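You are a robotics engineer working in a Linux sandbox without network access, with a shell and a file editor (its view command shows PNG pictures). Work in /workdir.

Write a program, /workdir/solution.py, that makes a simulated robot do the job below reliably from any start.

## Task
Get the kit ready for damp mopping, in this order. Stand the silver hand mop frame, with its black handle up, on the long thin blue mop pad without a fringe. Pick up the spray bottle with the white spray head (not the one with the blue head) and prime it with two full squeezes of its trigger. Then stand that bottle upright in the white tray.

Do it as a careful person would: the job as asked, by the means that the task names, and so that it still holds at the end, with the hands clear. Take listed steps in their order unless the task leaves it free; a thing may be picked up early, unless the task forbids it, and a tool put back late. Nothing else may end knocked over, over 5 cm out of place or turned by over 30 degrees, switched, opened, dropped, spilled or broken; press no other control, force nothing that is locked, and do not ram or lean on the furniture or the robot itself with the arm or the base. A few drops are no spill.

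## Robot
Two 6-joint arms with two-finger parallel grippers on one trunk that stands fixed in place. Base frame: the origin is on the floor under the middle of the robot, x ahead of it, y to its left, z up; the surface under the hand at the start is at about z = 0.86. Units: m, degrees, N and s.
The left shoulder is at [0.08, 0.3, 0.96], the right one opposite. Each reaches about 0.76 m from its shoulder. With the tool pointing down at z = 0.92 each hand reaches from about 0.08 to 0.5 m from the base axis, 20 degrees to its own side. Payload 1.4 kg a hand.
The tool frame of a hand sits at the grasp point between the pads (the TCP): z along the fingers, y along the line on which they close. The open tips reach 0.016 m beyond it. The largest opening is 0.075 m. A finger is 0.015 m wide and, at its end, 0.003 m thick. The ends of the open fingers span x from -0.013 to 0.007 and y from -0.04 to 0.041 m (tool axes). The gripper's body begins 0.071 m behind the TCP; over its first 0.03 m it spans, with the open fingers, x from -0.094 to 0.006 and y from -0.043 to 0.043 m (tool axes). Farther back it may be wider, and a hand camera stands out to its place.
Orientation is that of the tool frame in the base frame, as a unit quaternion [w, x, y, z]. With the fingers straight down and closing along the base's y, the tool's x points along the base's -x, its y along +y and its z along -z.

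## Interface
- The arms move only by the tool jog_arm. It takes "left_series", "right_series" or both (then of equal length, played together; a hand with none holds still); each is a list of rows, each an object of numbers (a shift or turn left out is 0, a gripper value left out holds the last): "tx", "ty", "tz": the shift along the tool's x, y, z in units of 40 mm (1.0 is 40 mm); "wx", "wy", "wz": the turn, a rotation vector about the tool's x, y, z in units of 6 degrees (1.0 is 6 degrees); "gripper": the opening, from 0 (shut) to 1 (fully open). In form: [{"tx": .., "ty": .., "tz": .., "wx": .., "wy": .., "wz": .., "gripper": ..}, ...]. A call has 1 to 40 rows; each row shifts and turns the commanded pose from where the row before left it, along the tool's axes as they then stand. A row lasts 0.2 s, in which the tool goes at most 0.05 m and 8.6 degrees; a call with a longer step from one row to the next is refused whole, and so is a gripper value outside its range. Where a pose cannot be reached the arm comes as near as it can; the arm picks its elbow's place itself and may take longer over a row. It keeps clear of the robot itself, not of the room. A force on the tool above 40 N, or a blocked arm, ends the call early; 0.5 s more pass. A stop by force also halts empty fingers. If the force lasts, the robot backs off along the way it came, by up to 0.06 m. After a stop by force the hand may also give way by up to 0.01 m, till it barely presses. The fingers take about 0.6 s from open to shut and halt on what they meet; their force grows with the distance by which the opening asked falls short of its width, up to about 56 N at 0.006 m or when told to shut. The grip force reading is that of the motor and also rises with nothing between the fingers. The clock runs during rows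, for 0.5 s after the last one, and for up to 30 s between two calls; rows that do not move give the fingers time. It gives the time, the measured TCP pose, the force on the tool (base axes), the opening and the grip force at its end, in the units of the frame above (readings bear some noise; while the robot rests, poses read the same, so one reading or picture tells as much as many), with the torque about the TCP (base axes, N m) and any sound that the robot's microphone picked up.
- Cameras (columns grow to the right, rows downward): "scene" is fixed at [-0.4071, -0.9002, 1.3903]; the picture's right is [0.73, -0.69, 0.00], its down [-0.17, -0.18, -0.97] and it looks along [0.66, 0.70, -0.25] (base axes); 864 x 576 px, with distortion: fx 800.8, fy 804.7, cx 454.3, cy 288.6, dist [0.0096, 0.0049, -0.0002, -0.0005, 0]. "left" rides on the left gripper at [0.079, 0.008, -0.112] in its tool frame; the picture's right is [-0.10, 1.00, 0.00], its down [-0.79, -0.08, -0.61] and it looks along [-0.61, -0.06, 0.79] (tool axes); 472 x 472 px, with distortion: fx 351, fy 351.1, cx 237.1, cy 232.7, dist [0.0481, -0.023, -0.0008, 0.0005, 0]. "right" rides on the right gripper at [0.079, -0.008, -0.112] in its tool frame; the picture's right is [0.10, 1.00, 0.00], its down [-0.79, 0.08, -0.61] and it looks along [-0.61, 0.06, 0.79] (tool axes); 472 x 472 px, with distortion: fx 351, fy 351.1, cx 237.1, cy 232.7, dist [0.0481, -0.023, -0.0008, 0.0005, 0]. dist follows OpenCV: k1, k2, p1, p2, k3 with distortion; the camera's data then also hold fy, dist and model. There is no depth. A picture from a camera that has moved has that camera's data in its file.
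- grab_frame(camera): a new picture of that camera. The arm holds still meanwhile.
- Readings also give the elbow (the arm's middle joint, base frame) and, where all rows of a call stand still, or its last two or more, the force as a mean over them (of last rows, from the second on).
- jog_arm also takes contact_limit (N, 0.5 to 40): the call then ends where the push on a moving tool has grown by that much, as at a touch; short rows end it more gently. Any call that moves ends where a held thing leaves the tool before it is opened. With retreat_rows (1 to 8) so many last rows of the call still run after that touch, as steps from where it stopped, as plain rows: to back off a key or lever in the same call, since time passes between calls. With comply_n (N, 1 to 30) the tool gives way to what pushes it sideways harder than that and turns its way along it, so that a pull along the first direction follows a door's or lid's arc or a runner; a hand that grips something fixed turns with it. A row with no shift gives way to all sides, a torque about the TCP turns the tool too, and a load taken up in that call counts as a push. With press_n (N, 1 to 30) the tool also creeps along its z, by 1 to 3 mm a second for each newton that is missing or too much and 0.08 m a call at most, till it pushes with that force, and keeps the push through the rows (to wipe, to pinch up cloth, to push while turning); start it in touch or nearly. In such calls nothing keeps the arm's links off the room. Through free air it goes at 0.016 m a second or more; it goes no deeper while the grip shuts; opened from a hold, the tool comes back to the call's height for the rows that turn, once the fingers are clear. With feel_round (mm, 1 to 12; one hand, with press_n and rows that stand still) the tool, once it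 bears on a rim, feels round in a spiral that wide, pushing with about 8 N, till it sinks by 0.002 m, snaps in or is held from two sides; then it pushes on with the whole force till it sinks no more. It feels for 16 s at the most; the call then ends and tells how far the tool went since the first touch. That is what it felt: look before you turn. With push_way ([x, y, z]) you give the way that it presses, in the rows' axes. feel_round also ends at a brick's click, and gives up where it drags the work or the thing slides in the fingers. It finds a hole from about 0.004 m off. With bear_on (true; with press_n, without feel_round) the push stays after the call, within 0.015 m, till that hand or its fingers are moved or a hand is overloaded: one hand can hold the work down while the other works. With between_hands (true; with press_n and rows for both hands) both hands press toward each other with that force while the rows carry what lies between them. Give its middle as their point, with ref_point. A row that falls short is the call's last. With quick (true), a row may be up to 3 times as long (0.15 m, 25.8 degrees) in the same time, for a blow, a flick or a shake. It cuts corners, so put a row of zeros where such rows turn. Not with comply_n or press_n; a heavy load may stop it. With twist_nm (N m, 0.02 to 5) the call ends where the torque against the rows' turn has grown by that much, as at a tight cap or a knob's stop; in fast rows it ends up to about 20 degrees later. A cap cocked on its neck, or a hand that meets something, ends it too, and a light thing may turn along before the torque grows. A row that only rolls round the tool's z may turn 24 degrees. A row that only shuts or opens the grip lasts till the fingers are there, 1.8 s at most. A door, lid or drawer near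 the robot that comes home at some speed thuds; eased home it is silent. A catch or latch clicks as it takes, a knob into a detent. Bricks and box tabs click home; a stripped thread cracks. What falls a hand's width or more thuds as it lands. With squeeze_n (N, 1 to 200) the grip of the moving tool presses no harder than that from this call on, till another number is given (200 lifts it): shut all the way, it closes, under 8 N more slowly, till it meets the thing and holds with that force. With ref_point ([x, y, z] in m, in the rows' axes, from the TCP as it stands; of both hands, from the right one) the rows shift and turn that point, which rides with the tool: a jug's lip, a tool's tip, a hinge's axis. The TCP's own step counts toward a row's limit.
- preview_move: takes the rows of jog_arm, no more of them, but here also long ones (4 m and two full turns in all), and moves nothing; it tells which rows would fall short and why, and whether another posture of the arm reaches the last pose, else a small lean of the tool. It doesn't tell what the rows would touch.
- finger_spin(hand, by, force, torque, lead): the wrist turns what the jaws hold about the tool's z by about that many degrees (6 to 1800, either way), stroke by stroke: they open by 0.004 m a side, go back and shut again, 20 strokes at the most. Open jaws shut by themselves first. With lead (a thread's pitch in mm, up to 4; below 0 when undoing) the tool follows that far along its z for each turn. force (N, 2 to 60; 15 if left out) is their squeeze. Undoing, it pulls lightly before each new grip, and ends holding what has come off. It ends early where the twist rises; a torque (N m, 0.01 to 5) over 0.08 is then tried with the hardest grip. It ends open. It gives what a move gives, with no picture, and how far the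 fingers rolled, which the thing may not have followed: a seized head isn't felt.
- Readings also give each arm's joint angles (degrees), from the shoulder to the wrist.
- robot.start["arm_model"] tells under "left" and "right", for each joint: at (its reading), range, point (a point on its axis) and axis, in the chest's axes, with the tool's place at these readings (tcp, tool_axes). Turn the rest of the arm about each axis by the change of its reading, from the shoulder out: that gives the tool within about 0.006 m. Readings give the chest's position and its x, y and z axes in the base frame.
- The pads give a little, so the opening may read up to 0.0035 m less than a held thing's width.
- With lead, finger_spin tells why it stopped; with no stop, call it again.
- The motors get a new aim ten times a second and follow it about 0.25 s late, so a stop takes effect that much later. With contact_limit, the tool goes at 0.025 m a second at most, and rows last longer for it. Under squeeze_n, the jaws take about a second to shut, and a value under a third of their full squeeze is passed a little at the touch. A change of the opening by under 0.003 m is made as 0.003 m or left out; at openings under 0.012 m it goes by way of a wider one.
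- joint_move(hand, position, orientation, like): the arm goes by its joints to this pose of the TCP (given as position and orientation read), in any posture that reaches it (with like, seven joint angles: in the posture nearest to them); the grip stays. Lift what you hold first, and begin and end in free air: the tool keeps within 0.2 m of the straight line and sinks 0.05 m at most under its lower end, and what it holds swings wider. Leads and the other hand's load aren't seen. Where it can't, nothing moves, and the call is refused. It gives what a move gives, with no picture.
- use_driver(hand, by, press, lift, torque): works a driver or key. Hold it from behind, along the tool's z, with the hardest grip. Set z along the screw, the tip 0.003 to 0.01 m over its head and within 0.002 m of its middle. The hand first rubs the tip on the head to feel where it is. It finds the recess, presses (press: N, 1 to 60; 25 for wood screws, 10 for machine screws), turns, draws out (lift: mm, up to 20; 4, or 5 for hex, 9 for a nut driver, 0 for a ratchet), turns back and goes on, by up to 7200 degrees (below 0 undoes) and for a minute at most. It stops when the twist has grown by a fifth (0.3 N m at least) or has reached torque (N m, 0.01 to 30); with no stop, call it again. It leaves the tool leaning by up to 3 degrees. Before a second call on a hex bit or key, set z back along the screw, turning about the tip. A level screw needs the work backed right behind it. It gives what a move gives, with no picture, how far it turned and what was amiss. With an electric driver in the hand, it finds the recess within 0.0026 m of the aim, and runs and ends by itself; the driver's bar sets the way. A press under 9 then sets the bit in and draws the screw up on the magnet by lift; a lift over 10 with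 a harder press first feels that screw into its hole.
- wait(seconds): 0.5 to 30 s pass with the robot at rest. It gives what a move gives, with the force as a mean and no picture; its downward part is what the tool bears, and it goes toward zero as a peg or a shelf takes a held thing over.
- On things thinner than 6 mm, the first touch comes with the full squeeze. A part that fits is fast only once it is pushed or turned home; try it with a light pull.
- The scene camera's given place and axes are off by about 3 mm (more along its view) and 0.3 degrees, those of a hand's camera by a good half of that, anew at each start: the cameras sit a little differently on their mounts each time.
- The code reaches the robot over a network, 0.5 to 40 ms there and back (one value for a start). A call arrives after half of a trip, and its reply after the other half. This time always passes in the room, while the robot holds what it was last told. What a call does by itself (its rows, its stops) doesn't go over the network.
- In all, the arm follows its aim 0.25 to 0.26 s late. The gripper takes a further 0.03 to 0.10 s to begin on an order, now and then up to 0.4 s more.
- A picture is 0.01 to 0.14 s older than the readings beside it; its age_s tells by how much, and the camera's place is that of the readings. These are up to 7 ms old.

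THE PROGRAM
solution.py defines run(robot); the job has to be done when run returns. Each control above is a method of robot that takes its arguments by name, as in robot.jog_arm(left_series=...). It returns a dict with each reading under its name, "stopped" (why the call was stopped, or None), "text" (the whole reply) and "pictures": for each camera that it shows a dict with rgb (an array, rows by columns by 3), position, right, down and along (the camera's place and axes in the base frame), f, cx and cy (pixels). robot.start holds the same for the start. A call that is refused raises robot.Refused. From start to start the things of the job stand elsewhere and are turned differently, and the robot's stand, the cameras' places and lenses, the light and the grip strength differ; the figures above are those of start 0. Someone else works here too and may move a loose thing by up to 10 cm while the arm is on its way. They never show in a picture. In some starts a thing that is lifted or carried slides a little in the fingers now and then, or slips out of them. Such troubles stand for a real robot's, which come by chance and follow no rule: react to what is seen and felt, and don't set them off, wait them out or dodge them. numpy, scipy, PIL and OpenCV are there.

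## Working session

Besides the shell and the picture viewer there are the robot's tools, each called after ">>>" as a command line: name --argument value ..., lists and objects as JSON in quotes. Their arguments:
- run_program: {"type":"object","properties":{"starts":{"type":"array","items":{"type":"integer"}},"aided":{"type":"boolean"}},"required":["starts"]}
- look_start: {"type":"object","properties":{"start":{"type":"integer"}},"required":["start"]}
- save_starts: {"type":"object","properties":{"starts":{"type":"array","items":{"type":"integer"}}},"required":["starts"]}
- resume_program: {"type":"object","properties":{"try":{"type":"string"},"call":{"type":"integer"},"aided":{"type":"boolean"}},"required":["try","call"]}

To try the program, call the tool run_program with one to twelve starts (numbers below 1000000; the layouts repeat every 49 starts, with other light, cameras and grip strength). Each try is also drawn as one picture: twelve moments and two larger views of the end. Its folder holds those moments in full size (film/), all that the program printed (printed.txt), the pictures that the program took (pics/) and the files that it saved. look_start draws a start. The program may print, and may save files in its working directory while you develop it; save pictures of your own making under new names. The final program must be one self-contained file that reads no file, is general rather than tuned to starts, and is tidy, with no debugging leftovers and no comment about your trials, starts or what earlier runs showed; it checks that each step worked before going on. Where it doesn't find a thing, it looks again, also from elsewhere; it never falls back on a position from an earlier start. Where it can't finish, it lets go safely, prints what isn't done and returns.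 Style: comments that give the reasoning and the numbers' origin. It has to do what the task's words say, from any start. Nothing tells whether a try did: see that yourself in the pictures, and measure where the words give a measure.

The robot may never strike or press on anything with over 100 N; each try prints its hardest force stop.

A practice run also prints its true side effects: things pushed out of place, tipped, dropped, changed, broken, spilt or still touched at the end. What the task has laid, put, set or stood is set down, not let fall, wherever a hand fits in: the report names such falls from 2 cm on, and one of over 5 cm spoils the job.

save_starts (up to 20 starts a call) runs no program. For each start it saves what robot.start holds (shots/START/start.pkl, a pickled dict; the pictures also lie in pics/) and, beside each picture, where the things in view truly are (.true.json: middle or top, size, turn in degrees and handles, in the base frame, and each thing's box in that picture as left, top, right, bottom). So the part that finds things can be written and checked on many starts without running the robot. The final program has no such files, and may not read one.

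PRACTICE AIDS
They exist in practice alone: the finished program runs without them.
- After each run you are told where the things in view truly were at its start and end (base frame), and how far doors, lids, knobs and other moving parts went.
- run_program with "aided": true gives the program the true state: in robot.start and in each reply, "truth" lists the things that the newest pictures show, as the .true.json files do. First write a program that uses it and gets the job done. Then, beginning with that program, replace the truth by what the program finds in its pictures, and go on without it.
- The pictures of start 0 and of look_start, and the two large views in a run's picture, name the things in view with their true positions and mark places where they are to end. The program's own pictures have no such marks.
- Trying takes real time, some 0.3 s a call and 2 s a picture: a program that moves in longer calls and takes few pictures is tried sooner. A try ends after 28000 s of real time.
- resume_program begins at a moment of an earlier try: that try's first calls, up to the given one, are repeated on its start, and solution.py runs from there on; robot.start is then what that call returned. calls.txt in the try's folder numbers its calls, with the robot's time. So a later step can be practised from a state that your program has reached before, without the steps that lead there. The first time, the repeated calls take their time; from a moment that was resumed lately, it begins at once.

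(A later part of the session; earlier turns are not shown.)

>>> run_program --starts '[231,232,233,234,235,236,237,238,239,240,241,242]' --aided false

```text
start 231: the program ran to its end; ended at 191 s after 102 calls; force stops 0; side effects: none; picture: runs/040_start231/film.png
truly, at the start (base frame, m): hand mop frame middle [0.44, -0.26, 0.902], turned -90.0 degrees; damp mop pad middle [0.6, -0.26, 0.865], its own corners [[0.539, -0.061, 0.865], [0.526, -0.454, 0.865], [0.661, -0.459, 0.865], [0.674, -0.066, 0.865]], 100% lying open; disinfectant spray bottle middle [0.55, 0.06, 0.975], turned -90.0 degrees; trigger middle [0.55, 0.097, 1.094], turned to -0.0 degrees (shut 0.0, open 20.0); soaking tray middle [0.489, 0.387, 0.895], turned -178.0 degrees; high absorbency mop pad middle [0.75, 0.32, 0.871], its own corners [[0.673, 0.517, 0.871], [0.687, 0.118, 0.871], [0.827, 0.123, 0.871], [0.813, 0.522, 0.871]], 100% lying open; glove drawer middle [0.54, -0.507, 0.719], slid to 0.0 (shut 0.0, open 0.4); spray head middle [0.55, 0.071, 1.011], turned -90.0 degrees; sponge middle [0.76, -0.55, 0.876]
truly, at the end (base frame, m): hand mop frame middle [0.605, -0.26, 0.912], turned -90.0 degrees; damp mop pad middle [0.598, -0.26, 0.865], its own corners [[0.537, -0.061, 0.865], [0.525, -0.455, 0.865], [0.66, -0.459, 0.865], [0.672, -0.065, 0.865]], 100% lying open; disinfectant spray bottle middle [0.484, 0.402, 0.979], turned 166.0 degrees; trigger middle [0.52, 0.393, 1.098], turned to -0.0 degrees (shut 0.0, open 20.0); soaking tray middle [0.489, 0.387, 0.895], turned -178.0 degrees; spray head middle [0.495, 0.399, 1.015], turned 166.0 degrees
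truly, parts that move: trigger turns from 0 (shut) to 20 (open) degrees: -0 at the start, -0 to 20 on the way, -0 at the end; glove drawer slides from 0 (shut) to 400 (open) mm: 0 at the start, 0 to 0 on the way, 0 at the end; brush drawer slides from 0 (shut) to 400 (open) mm: 0 at the start, 0 to 0 on the way, 0 at the end; trigger turns from 0 (shut) to 20 (open) degrees: -0 at the start, -0 to -0 on the way, -0 at the end; trigger turns from 0 (shut) to 20 (open) degrees: -0 at the start, -0 to -0 on the way, -0 at the end
Done: the frame stands on the pad, and the primed bottle in the tray.

start 232: the program ran to its end; ended at 219 s after 118 calls; force stops 0; side effects: none; picture: runs/040_start232/film.png
truly, at the start (base frame, m): hand mop frame middle [0.48, -0.328, 0.902], turned 90.0 degrees; damp mop pad middle [0.65, -0.31, 0.865], its own corners [[0.589, -0.111, 0.865], [0.576, -0.504, 0.865], [0.711, -0.509, 0.865], [0.724, -0.116, 0.865]], 100% lying open; disinfectant spray bottle middle [0.6, 0.01, 0.975], turned -90.0 degrees; trigger middle [0.6, 0.047, 1.094], turned to -0.0 degrees (shut 0.0, open 20.0); soaking tray middle [0.531, 0.295, 0.895], turned -1.0 degrees; pad drawer middle [0.59, 0.557, 0.719], slid to 0.0 (shut 0.0, open 0.4); glove drawer middle [0.59, -0.557, 0.719], slid to 0.0 (shut 0.0, open 0.4); brush drawer middle [0.59, 0.0, 0.719], slid to 0.0 (shut 0.0, open 0.4)
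truly, at the end (base frame, m): hand mop frame middle [0.648, -0.306, 0.912], turned 88.0 degrees; damp mop pad middle [0.651, -0.31, 0.865], its own corners [[0.591, -0.111, 0.865], [0.575, -0.504, 0.865], [0.71, -0.51, 0.865], [0.726, -0.116, 0.865]], 100% lying open; disinfectant spray bottle middle [0.536, 0.292, 0.979], turned -167.0 degrees; trigger middle [0.572, 0.301, 1.098], turned to -0.0 degrees (shut 0.0, open 20.0); soaking tray middle [0.531, 0.295, 0.895], turned -1.0 degrees; spray head middle [0.547, 0.295, 1.015], turned -167.0 degrees
truly, parts that move: trigger turns from 0 (shut) to 20 (open) degrees: -0 at the start, -0 to 20 on the way, -0 at the end; pad drawer slides from 0 (shut) to 400 (open) mm: 0 at the start, 0 to 0 on the way, 0 at the end; glove drawer slides from 0 (shut) to 400 (open) mm: 0 at the start, 0 to 0 on the way, 0 at the end; brush drawer slides from 0 (shut) to 400 (open) mm: 0 at the start, 0 to 0 on the way, 0 at the end
Done: the frame stands on the pad, and the primed bottle in the tray.

start 233: the program ran to its end; ended at 234 s after 137 calls; force stops 0; side effects: none; picture: runs/040_start233/film.png
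truly, at the start (base frame, m): hand mop frame middle [0.447, -0.295, 0.902], turned 98.0 degrees; damp mop pad middle [0.65, -0.31, 0.865], its own corners [[0.589, -0.111, 0.865], [0.576, -0.504, 0.865], [0.711, -0.509, 0.865], [0.724, -0.116, 0.865]], 100% lying open; disinfectant spray bottle middle [0.6, 0.01, 0.975], turned -90.0 degrees; trigger middle [0.6, 0.047, 1.094], turned to -0.0 degrees (shut 0.0, open 20.0); soaking tray middle [0.57, 0.365, 0.895], turned 2.0 degrees; glove drawer middle [0.59, -0.557, 0.719], slid to 0.0 (shut 0.0, open 0.4); pad drawer middle [0.59, 0.557, 0.719], slid to 0.0 (shut 0.0, open 0.4); brush drawer middle [0.59, 0.0, 0.719], slid to 0.0 (shut 0.0, open 0.4)
truly, at the end (base frame, m): hand mop frame middle [0.652, -0.304, 0.912], turned 86.0 degrees; damp mop pad middle [0.651, -0.309, 0.865], its own corners [[0.589, -0.11, 0.865], [0.577, -0.504, 0.865], [0.712, -0.508, 0.865], [0.724, -0.114, 0.865]], 100% lying open; disinfectant spray bottle middle [0.531, 0.374, 0.979], turned 174.0 degrees; trigger middle [0.568, 0.371, 1.098], turned to -0.0 degrees (shut 0.0, open 20.0); soaking tray middle [0.57, 0.365, 0.895], turned 2.0 degrees; spray head middle [0.543, 0.373, 1.015], turned 174.0 degrees
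truly, parts that move: trigger turns from 0 (shut) to 20 (open) degrees: -0 at the start, -0 to 20 on the way, -0 at the end; glove drawer slides from 0 (shut) to 400 (open) mm: 0 at the start, 0 to 0 on the way, 0 at the end; pad drawer slides from 0 (shut) to 400 (open) mm: 0 at the start, 0 to 0 on the way, 0 at the end; brush drawer slides from 0 (shut) to 400 (open) mm: 0 at the start, 0 to 0 on the way, 0 at the end; trigger turns from 0 (shut) to 20 (open) degrees: -0 at the start, -0 to -0 on the way, -0 at the end; trigger turns from 0 (shut) to 20 (open) degrees: -0 at the start, -0 to -0 on the way, -0 at the end
Done: the frame stands on the pad, and the primed bottle in the tray.

start 234: the program ran to its end; ended at 316 s after 182 calls; force stops 0; side effects: none; picture: runs/040_start234/film.png
truly, at the start (base frame, m): hand mop frame middle [0.432, -0.337, 0.902], turned 101.0 degrees; damp mop pad middle [0.6, -0.31, 0.865], its own corners [[0.539, -0.111, 0.865], [0.526, -0.504, 0.865], [0.661, -0.509, 0.865], [0.674, -0.116, 0.865]], 100% lying open; disinfectant spray bottle middle [0.55, 0.01, 0.975], turned -90.0 degrees; soaking tray middle [0.469, 0.307, 0.895], turned -10.0 degrees; glove drawer middle [0.54, -0.557, 0.719], slid to 0.0 (shut 0.0, open 0.4); pad drawer middle [0.54, 0.557, 0.719], slid to 0.0 (shut 0.0, open 0.4); high absorbency mop pad middle [0.75, 0.27, 0.871], its own corners [[0.673, 0.467, 0.871], [0.687, 0.068, 0.871], [0.827, 0.073, 0.871], [0.813, 0.472, 0.871]], 100% lying open; brush drawer middle [0.54, 0.0, 0.719], slid to 0.0 (shut 0.0, open 0.4); spray head middle [0.55, 0.021, 1.011], turned -90.0 degrees
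truly, at the end (base frame, m): hand mop frame middle [0.585, -0.307, 0.912], turned 88.0 degrees; damp mop pad middle [0.596, -0.311, 0.865], its own corners [[0.538, -0.112, 0.865], [0.52, -0.505, 0.865], [0.654, -0.511, 0.865], [0.673, -0.118, 0.865]], 100% lying open; disinfectant spray bottle middle [0.464, 0.3, 0.979], turned 165.0 degrees; trigger middle [0.5, 0.29, 1.098], turned to -0.0 degrees (shut 0.0, open 20.0); soaking tray middle [0.469, 0.307, 0.895], turned -10.0 degrees; spray head middle [0.475, 0.297, 1.015], turned 165.0 degrees
truly, parts that move: glove drawer slides from 0 (shut) to 400 (open) mm: 0 at the start, 0 to 0 on the way, 0 at the end; pad drawer slides from 0 (shut) to 400 (open) mm: 0 at the start, 0 to 0 on the way, 0 at the end; brush drawer slides from 0 (shut) to 400 (open) mm: 0 at the start, 0 to 0 on the way, 0 at the end; trigger turns from 0 (shut) to 20 (open) degrees: -0 at the start, -0 to 20 on the way, -0 at the end
Looking again, since stopped in row 2 (right hand): the held thing left the tool; the commanded pose is now the measured one
Done: the frame stands on the pad, and the primed bottle in the tray.

start 235: the program ran to its end; ended at 187 s after 94 calls; force stops 0; side effects: none; picture: runs/040_start235/film.png
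truly, at the start (base frame, m): hand mop frame middle [0.438, -0.32, 0.902], turned -94.0 degrees; damp mop pad middle [0.6, -0.26, 0.865], its own corners [[0.539, -0.061, 0.865], [0.526, -0.454, 0.865], [0.661, -0.459, 0.865], [0.674, -0.066, 0.865]], 100% lying open; disinfectant spray bottle middle [0.55, 0.06, 0.975], turned -90.0 degrees; trigger middle [0.55, 0.097, 1.094], turned to -0.0 degrees (shut 0.0, open 20.0); soaking tray middle [0.481, 0.337, 0.895], turned -177.0 degrees; glove drawer middle [0.54, -0.507, 0.719], slid to 0.0 (shut 0.0, open 0.4); high absorbency mop pad middle [0.75, 0.32, 0.871], its own corners [[0.673, 0.517, 0.871], [0.687, 0.118, 0.871], [0.827, 0.123, 0.871], [0.813, 0.522, 0.871]], 100% lying open; spray head middle [0.55, 0.071, 1.011], turned -90.0 degrees; sponge middle [0.76, -0.55, 0.876]
truly, at the end (base frame, m): hand mop frame middle [0.599, -0.252, 0.912], turned -91.0 degrees; damp mop pad middle [0.601, -0.26, 0.865], its own corners [[0.541, -0.061, 0.865], [0.527, -0.455, 0.865], [0.662, -0.46, 0.865], [0.676, -0.066, 0.865]], 100% lying open; disinfectant spray bottle middle [0.481, 0.328, 0.979], turned 164.0 degrees; trigger middle [0.517, 0.318, 1.098], turned to -0.0 degrees (shut 0.0, open 20.0); soaking tray middle [0.481, 0.337, 0.895], turned -177.0 degrees; spray head middle [0.492, 0.325, 1.015], turned 164.0 degrees
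truly, parts that move: trigger turns from 0 (shut) to 20 (open) degrees: -0 at the start, -0 to 20 on the way, -0 at the end; glove drawer slides from 0 (shut) to 400 (open) mm: 0 at the start, 0 to 0 on the way, 0 at the end
Done: the frame stands on the pad, and the primed bottle in the tray.

start 236: the program ran to its end; ended at 198 s after 111 calls; force stops 0; side effects: none; picture: runs/040_start236/film.png
truly, at the start (base frame, m): hand mop frame middle [0.415, -0.372, 0.902], turned -104.0 degrees; damp mop pad middle [0.6, -0.26, 0.865], its own corners [[0.539, -0.061, 0.865], [0.526, -0.454, 0.865], [0.661, -0.459, 0.865], [0.674, -0.066, 0.865]], 100% lying open; disinfectant spray bottle middle [0.55, 0.06, 0.975], turned -90.0 degrees; trigger middle [0.55, 0.097, 1.094], turned to -0.0 degrees (shut 0.0, open 20.0); soaking tray middle [0.497, 0.406, 0.895], turned -15.0 degrees; glove drawer middle [0.54, -0.507, 0.719], slid to 0.0 (shut 0.0, open 0.4)
truly, at the end (base frame, m): hand mop frame middle [0.601, -0.27, 0.912], turned -92.0 degrees; damp mop pad middle [0.6, -0.26, 0.865], its own corners [[0.54, -0.061, 0.865], [0.526, -0.454, 0.865], [0.661, -0.459, 0.865], [0.675, -0.065, 0.865]], 100% lying open; disinfectant spray bottle middle [0.499, 0.405, 0.979], turned 166.0 degrees; trigger middle [0.535, 0.396, 1.098], turned to -0.0 degrees (shut 0.0, open 20.0); soaking tray middle [0.497, 0.406, 0.895], turned -15.0 degrees; spray head middle [0.51, 0.402, 1.015], turned 166.0 degrees
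truly, parts that move: trigger turns from 0 (shut) to 20 (open) degrees: -0 at the start, -0 to 20 on the way, -0 at the end; glove drawer slides from 0 (shut) to 400 (open) mm: 0 at the start, 0 to 0 on the way, 0 at the end; trigger turns from 0 (shut) to 20 (open) degrees: -0 at the start, -0 to -0 on the way, -0 at the end; brush drawer slides from 0 (shut) to 400 (open) mm: 0 at the start, 0 to 0 on the way, 0 at the end; trigger turns from 0 (shut) to 20 (open) degrees: -0 at the start, -0 to -0 on the way, -0 at the end
Done: the frame stands on the pad, and the primed bottle in the tray.

start 237: the program ran to its end; ended at 243 s after 138 calls; force stops 0; side effects: none; picture: runs/040_start237/film.png
truly, at the start (base frame, m): hand mop frame middle [0.391, -0.424, 0.902], turned -95.0 degrees; damp mop pad middle [0.6, -0.36, 0.865], its own corners [[0.539, -0.161, 0.865], [0.526, -0.554, 0.865], [0.661, -0.559, 0.865], [0.674, -0.166, 0.865]], 100% lying open; disinfectant spray bottle middle [0.55, -0.04, 0.975], turned -90.0 degrees; trigger middle [0.55, -0.003, 1.094], turned to -0.0 degrees (shut 0.0, open 20.0); soaking tray middle [0.449, 0.32, 0.895], turned 2.0 degrees; pad drawer middle [0.54, 0.507, 0.719], slid to 0.0 (shut 0.0, open 0.4); brush drawer middle [0.54, -0.05, 0.719], slid to 0.0 (shut 0.0, open 0.4); spray head middle [0.55, -0.029, 1.011], turned -90.0 degrees; high absorbency mop pad middle [0.75, 0.22, 0.871], its own corners [[0.673, 0.417, 0.871], [0.687, 0.018, 0.871], [0.827, 0.023, 0.871], [0.813, 0.422, 0.871]], 100% lying open; sponge middle [0.76, -0.65, 0.876]
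truly, at the end (base frame, m): hand mop frame middle [0.596, -0.345, 0.912], turned -90.0 degrees; damp mop pad middle [0.594, -0.352, 0.865], its own corners [[0.531, -0.153, 0.865], [0.521, -0.547, 0.865], [0.656, -0.551, 0.865], [0.666, -0.157, 0.865]], 100% lying open; disinfectant spray bottle middle [0.453, 0.321, 0.979], turned 165.0 degrees; trigger middle [0.489, 0.312, 1.098], turned to -0.0 degrees (shut 0.0, open 20.0); soaking tray middle [0.449, 0.32, 0.895], turned 2.0 degrees; spray head middle [0.463, 0.318, 1.015], turned 165.0 degrees
truly, parts that move: trigger turns from 0 (shut) to 20 (open) degrees: -0 at the start, -0 to 20 on the way, -0 at the end; pad drawer slides from 0 (shut) to 400 (open) mm: 0 at the start, 0 to 0 on the way, 0 at the end; brush drawer slides from 0 (shut) to 400 (open) mm: 0 at the start, 0 to 0 on the way, 0 at the end; glove drawer slides from 0 (shut) to 400 (open) mm: 0 at the start, 0 to 0 on the way, 0 at the end
Done: the frame stands on the pad, and the primed bottle in the tray.

start 238: the program ran to its end; ended at 186 s after 94 calls; force stops 0; side effects: none; picture: runs/040_start238/film.png
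truly, at the start (base frame, m): hand mop frame middle [0.413, -0.182, 0.902], turned 83.0 degrees; damp mop pad middle [0.6, -0.26, 0.865], its own corners [[0.539, -0.061, 0.865], [0.526, -0.454, 0.865], [0.661, -0.459, 0.865], [0.674, -0.066, 0.865]], 100% lying open; disinfectant spray bottle middle [0.55, 0.06, 0.975], turned -90.0 degrees; trigger middle [0.55, 0.097, 1.094], turned to -0.0 degrees (shut 0.0, open 20.0); soaking tray middle [0.463, 0.471, 0.895], turned -169.0 degrees; brush drawer middle [0.54, 0.05, 0.719], slid to 0.0 (shut 0.0, open 0.4); high absorbency mop pad middle [0.75, 0.32, 0.871], its own corners [[0.673, 0.517, 0.871], [0.687, 0.118, 0.871], [0.827, 0.123, 0.871], [0.813, 0.522, 0.871]], 100% lying open; spray head middle [0.55, 0.071, 1.011], turned -90.0 degrees; sponge middle [0.76, -0.55, 0.876]; pad drawer middle [0.54, 0.607, 0.719], slid to 0.0 (shut 0.0, open 0.4)
truly, at the end (base frame, m): hand mop frame middle [0.595, -0.255, 0.912], turned 86.0 degrees; damp mop pad middle [0.6, -0.26, 0.865], its own corners [[0.539, -0.061, 0.865], [0.525, -0.454, 0.865], [0.66, -0.459, 0.865], [0.674, -0.066, 0.865]], 100% lying open; disinfectant spray bottle middle [0.464, 0.478, 0.979], turned -178.0 degrees; trigger middle [0.501, 0.479, 1.098], turned to -0.0 degrees (shut 0.0, open 20.0); soaking tray middle [0.463, 0.471, 0.895], turned -169.0 degrees; spray head middle [0.475, 0.478, 1.015], turned -178.0 degrees
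truly, parts that move: trigger turns from 0 (shut) to 20 (open) degrees: -0 at the start, -0 to 20 on the way, -0 at the end; brush drawer slides from 0 (shut) to 400 (open) mm: 0 at the start, 0 to 0 on the way, 0 at the end; pad drawer slides from 0 (shut) to 400 (open) mm: 0 at the start, 0 to 0 on the way, 0 at the end; glove drawer slides from 0 (shut) to 400 (open) mm: 0 at the start, 0 to 0 on the way, 0 at the end
Done: the frame stands on the pad, and the primed bottle in the tray.

start 239: the program ran to its end; ended at 221 s after 121 calls; force stops 0; side effects: none; picture: runs/040_start239/film.png
truly, at the start (base frame, m): hand mop frame middle [0.457, -0.36, 0.902], turned 91.0 degrees; damp mop pad middle [0.65, -0.31, 0.865], its own corners [[0.589, -0.111, 0.865], [0.576, -0.504, 0.865], [0.711, -0.509, 0.865], [0.724, -0.116, 0.865]], 100% lying open; disinfectant spray bottle middle [0.6, 0.01, 0.975], turned -90.0 degrees; trigger middle [0.6, 0.047, 1.094], turned to -0.0 degrees (shut 0.0, open 20.0); soaking tray middle [0.55, 0.28, 0.895], turned 0.0 degrees; glove drawer middle [0.59, -0.557, 0.719], slid to 0.0 (shut 0.0, open 0.4); pad drawer middle [0.59, 0.557, 0.719], slid to 0.0 (shut 0.0, open 0.4); brush drawer middle [0.59, 0.0, 0.719], slid to 0.0 (shut 0.0, open 0.4)
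truly, at the end (base frame, m): hand mop frame middle [0.655, -0.316, 0.912], turned 86.0 degrees; damp mop pad middle [0.649, -0.307, 0.865], its own corners [[0.588, -0.108, 0.865], [0.574, -0.501, 0.865], [0.709, -0.506, 0.865], [0.723, -0.113, 0.865]], 100% lying open; disinfectant spray bottle middle [0.52, 0.316, 0.979], turned 165.0 degrees; trigger middle [0.556, 0.307, 1.098], turned to -0.0 degrees (shut 0.0, open 20.0); soaking tray middle [0.55, 0.28, 0.895], turned 0.0 degrees; spray head middle [0.531, 0.313, 1.015], turned 165.0 degrees
truly, parts that move: trigger turns from 0 (shut) to 20 (open) degrees: -0 at the start, -0 to 20 on the way, -0 at the end; glove drawer slides from 0 (shut) to 400 (open) mm: 0 at the start, 0 to 0 on the way, 0 at the end; pad drawer slides from 0 (shut) to 400 (open) mm: 0 at the start, 0 to 0 on the way, 0 at the end; brush drawer slides from 0 (shut) to 400 (open) mm: 0 at the start, 0 to 0 on the way, 0 at the end; trigger turns from 0 (shut) to 20 (open) degrees: -0 at the start, -0 to -0 on the way, -0 at the end; trigger turns from 0 (shut) to 20 (open) degrees: -0 at the start, -0 to -0 on the way, -0 at the end
Done: the frame stands on the pad, and the primed bottle in the tray.

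start 240: the program ran to its end; ended at 178 s after 87 calls; force stops 0; side effects: none; picture: runs/040_start240/film.png
truly, at the start (base frame, m): hand mop frame middle [0.441, -0.284, 0.902], turned 83.0 degrees; damp mop pad middle [0.65, -0.31, 0.865], its own corners [[0.589, -0.111, 0.865], [0.576, -0.504, 0.865], [0.711, -0.509, 0.865], [0.724, -0.116, 0.865]], 100% lying open; disinfectant spray bottle middle [0.6, 0.01, 0.975], turned -90.0 degrees; trigger middle [0.6, 0.047, 1.094], turned to -0.0 degrees (shut 0.0, open 20.0); soaking tray middle [0.552, 0.312, 0.895], turned 177.0 degrees; glove drawer middle [0.59, -0.557, 0.719], slid to 0.0 (shut 0.0, open 0.4); pad drawer middle [0.59, 0.557, 0.719], slid to 0.0 (shut 0.0, open 0.4); brush drawer middle [0.59, 0.0, 0.719], slid to 0.0 (shut 0.0, open 0.4)
truly, at the end (base frame, m): hand mop frame middle [0.659, -0.317, 0.912], turned 86.0 degrees; damp mop pad middle [0.65, -0.309, 0.865], its own corners [[0.589, -0.11, 0.865], [0.576, -0.504, 0.865], [0.711, -0.508, 0.865], [0.724, -0.115, 0.865]], 100% lying open; disinfectant spray bottle middle [0.563, 0.304, 0.979], turned 149.0 degrees; trigger middle [0.595, 0.285, 1.098], turned to -0.0 degrees (shut 0.0, open 20.0); soaking tray middle [0.552, 0.312, 0.895], turned 177.0 degrees; spray head middle [0.573, 0.299, 1.015], turned 149.0 degrees
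truly, parts that move: trigger turns from 0 (shut) to 20 (open) degrees: -0 at the start, -0 to 20 on the way, -0 at the end; glove drawer slides from 0 (shut) to 400 (open) mm: 0 at the start, 0 to 0 on the way, 0 at the end; pad drawer slides from 0 (shut) to 400 (open) mm: 0 at the start, 0 to 0 on the way, 0 at the end; brush drawer slides from 0 (shut) to 400 (open) mm: 0 at the start, 0 to 0 on the way, 0 at the end
Done: the frame stands on the pad, and the primed bottle in the tray.

start 241: the program ran to its end; ended at 273 s after 152 calls; force stops 0; side effects: none; picture: runs/040_start241/film.png
truly, at the start (base frame, m): hand mop frame middle [0.501, -0.271, 0.902], turned 84.0 degrees; damp mop pad middle [0.65, -0.21, 0.865], its own corners [[0.589, -0.011, 0.865], [0.576, -0.404, 0.865], [0.711, -0.409, 0.865], [0.724, -0.016, 0.865]], 100% lying open; disinfectant spray bottle middle [0.6, 0.11, 0.975], turned -90.0 degrees; trigger middle [0.6, 0.147, 1.094], turned to -0.0 degrees (shut 0.0, open 20.0); soaking tray middle [0.551, 0.425, 0.895], turned 13.0 degrees; glove drawer middle [0.59, -0.457, 0.719], slid to 0.0 (shut 0.0, open 0.4); brush drawer middle [0.59, 0.1, 0.719], slid to 0.0 (shut 0.0, open 0.4); spray head middle [0.6, 0.121, 1.011], turned -90.0 degrees
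truly, at the end (base frame, m): hand mop frame middle [0.646, -0.218, 0.912], turned 90.0 degrees; damp mop pad middle [0.648, -0.215, 0.865], its own corners [[0.588, -0.016, 0.865], [0.572, -0.409, 0.865], [0.707, -0.415, 0.865], [0.723, -0.021, 0.865]], 100% lying open; disinfectant spray bottle middle [0.516, 0.435, 0.979], turned 180.0 degrees; trigger middle [0.554, 0.435, 1.098], turned to -0.0 degrees (shut 0.0, open 20.0); soaking tray middle [0.551, 0.425, 0.895], turned 13.0 degrees; spray head middle [0.528, 0.435, 1.015], turned 180.0 degrees
truly, parts that move: trigger turns from 0 (shut) to 20 (open) degrees: -0 at the start, -0 to 20 on the way, -0 at the end; glove drawer slides from 0 (shut) to 400 (open) mm: 0 at the start, 0 to 0 on the way, 0 at the end; brush drawer slides from 0 (shut) to 400 (open) mm: 0 at the start, 0 to 0 on the way, 0 at the end
Done: the frame stands on the pad, and the primed bottle in the tray.

start 242: the program ran to its end; ended at 179 s after 95 calls; force stops 0; side effects: none; picture: runs/040_start242/film.png
truly, at the start (base frame, m): hand mop frame middle [0.477, -0.278, 0.902], turned -97.0 degrees; damp mop pad middle [0.65, -0.31, 0.865], its own corners [[0.589, -0.111, 0.865], [0.576, -0.504, 0.865], [0.711, -0.509, 0.865], [0.724, -0.116, 0.865]], 100% lying open; disinfectant spray bottle middle [0.6, 0.01, 0.975], turned -90.0 degrees; trigger middle [0.6, 0.047, 1.094], turned to -0.0 degrees (shut 0.0, open 20.0); soaking tray middle [0.544, 0.363, 0.895], turned 180.0 degrees; glove drawer middle [0.59, -0.557, 0.719], slid to 0.0 (shut 0.0, open 0.4); pad drawer middle [0.59, 0.557, 0.719], slid to 0.0 (shut 0.0, open 0.4); brush drawer middle [0.59, 0.0, 0.719], slid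 to 0.0 (shut 0.0, open 0.4)
truly, at the end (base frame, m): hand mop frame middle [0.644, -0.311, 0.912], turned -92.0 degrees; damp mop pad middle [0.651, -0.313, 0.865], its own corners [[0.591, -0.113, 0.865], [0.575, -0.507, 0.865], [0.71, -0.512, 0.865], [0.726, -0.119, 0.865]], 100% lying open; disinfectant spray bottle middle [0.526, 0.36, 0.979], turned -180.0 degrees; trigger middle [0.563, 0.36, 1.098], turned to -0.0 degrees (shut 0.0, open 20.0); soaking tray middle [0.544, 0.363, 0.895], turned 179.0 degrees; spray head middle [0.537, 0.36, 1.015], turned -180.0 degrees
truly, parts that move: trigger turns from 0 (shut) to 20 (open) degrees: -0 at the start, -0 to 20 on the way, -0 at the end; glove drawer slides from 0 (shut) to 400 (open) mm: 0 at the start, 0 to 0 on the way, 0 at the end; pad drawer slides from 0 (shut) to 400 (open) mm: 0 at the start, 0 to 0 on the way, 0 at the end; brush drawer slides from 0 (shut) to 400 (open) mm: 0 at the start, 0 to 0 on the way, 0 at the end
Done: the frame stands on the pad, and the primed bottle in the tray.
```

View /workdir/runs/040_start234/film.png

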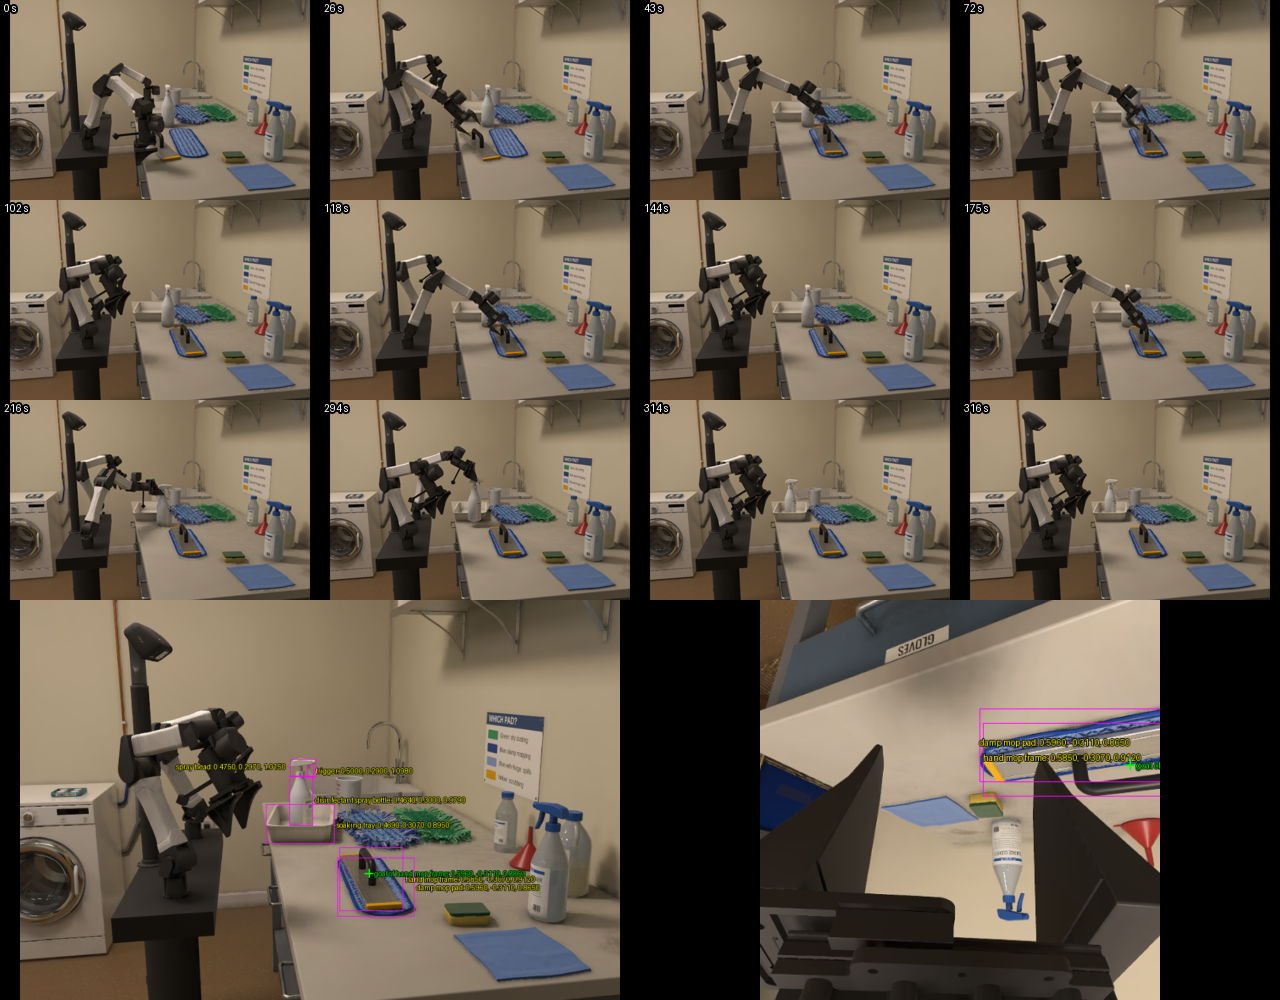

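```bash
cd /workdir && for r in 040_start234 039_start225 035_start206 035_start209 035_start214; do echo $r: $(grep joint_move runs/$r/calls.txt | tr '\n' ';') first left-hand picture: $(ls runs/$r/pics | grep left.png | sed -n 2p); done; awk '{printf "%s:%s:%s ", $1,$2,substr($4,1,4)}' runs/040_start234/calls.txt | cut -c1-1500; ls runs/040_start234/pics | grep png | tr '\n' ' '
```

```text
040_start234: 20 42.0 s joint_move; first left-hand picture: 154_left.png
039_start225: 21 38.2 s joint_move; first left-hand picture: 095_left.png
035_start206: 41 81.1 s joint_move; first left-hand picture: 129_left.png
035_start209: 18 34.8 s joint_move; first left-hand picture: 117_left.png
035_start214: 17 35.3 s joint_move; first left-hand picture: 118_left.png
1:4.6:jog_ 2:9.3:jog_ 3:9.4:grab 4:12.2:grab 5:13.5:grab 6:20.9:jog_ 7:20.9:grab 8:23.9:jog_ 9:24.0:grab 10:26.3:jog_ 11:27.0:jog_ 12:27.1:grab 13:28.9:jog_ 14:29.0:grab 15:31.9:jog_ 16:37.0:jog_ 17:37.0:grab 18:39.2:grab 19:41.2:jog_ 20:42.0:join 21:43.0:wait 22:44.8:jog_ 23:45.5:jog_ 24:46.6:wait 25:48.7:jog_ 26:50.9:jog_ 27:57.1:jog_ 28:57.1:grab 29:59.3:grab 30:66.2:jog_ 31:66.3:grab 32:69.1:jog_ 33:69.1:grab 34:71.1:jog_ 35:71.9:jog_ 36:71.9:grab 37:73.8:jog_ 38:74.5:jog_ 39:75.3:jog_ 40:76.0:jog_ 41:76.0:grab 42:77.8:jog_ 43:78.6:jog_ 44:78.6:grab 45:81.5:jog_ 46:83.8:jog_ 47:83.9:grab 48:86.0:grab 49:87.7:jog_ 50:88.7:jog_ 51:90.8:jog_ 52:91.6:jog_ 53:93.7:jog_ 54:95.9:jog_ 55:102.1:jog_ 56:102.1:grab 57:104.1:grab 58:110.9:jog_ 59:110.9:grab 60:113.6:jog_ 61:113.6:grab 62:115.8:jog_ 63:116.5:jog_ 64:116.6:grab 65:118.4:jog_ 66:119.1:jog_ 67:119.9:jog_ 68:119.9:grab 69:122.7:jog_ 70:125.1:jog_ 71:125.1:grab 72:127.2:grab 73:128.8:jog_ 74:129.5:jog_ 75:131.8:jog_ 76:132.5:jog_ 77:134.3:jog_ 78:136.4:jog_ 79:142.4:jog_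 80:142.5:grab 81:144.4:grab 82:151.4:jog_ 83:151.4:grab 84:154.2:jog_ 85:154.2:grab 86:156.4:jog_ 87:157.2:jog_ 88:157.2:grab 89:159.1:jog_ 90:159.8:jog_ 91:159.8:grab 92:162.8:jog_ 93:165.2:jog_ 94:165.2:grab 95:168.6:jog_ 96:168.6:grab 97:170.3:jog_ 98:171.1:jog_ 99:171.8:jog_ 100:172.6:jog_ 101:174.7:jog_ 102:175.5:jog_ 103:177.8:jog_ 104:180.0:jog_ 105:186.2:jog_ 106:186.2:grab 107:188.3:grab 108:189.3:grab 109:197.0:jog_ 110:197.0:grab 111:200.3:jog_ 
000_left.png 000_right.png 000_scene.png 004_scene.png 005_scene.png 006_scene.png 009_right.png 011_right.png 015_right.png 017_right.png 022_scene.png 023_right.png 036_scene.png 037_scene.png 040_right.png 042_right.png 046_right.png 051_right.png 055_right.png 059_scene.png 060_right.png 071_scene.png 072_scene.png 075_right.png 077_right.png 080_right.png 085_right.png 089_scene.png 090_right.png 100_scene.png 101_scene.png 103_right.png 106_right.png 109_right.png 112_right.png 116_scene.png 118_right.png 130_scene.png 131_scene.png 132_scene.png 134_right.png 137_right.png 140_right.png 143_right.png 150_right.png 154_left.png 156_left.png 159_left.png 164_left.png 169_left.png 173_left.png 178_right.png 180_right.png 183_right.png 188_right.png 195_right.png 203_scene.png 205_scene.png 211_scene.png 212_scene.png 213_scene.png 
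```

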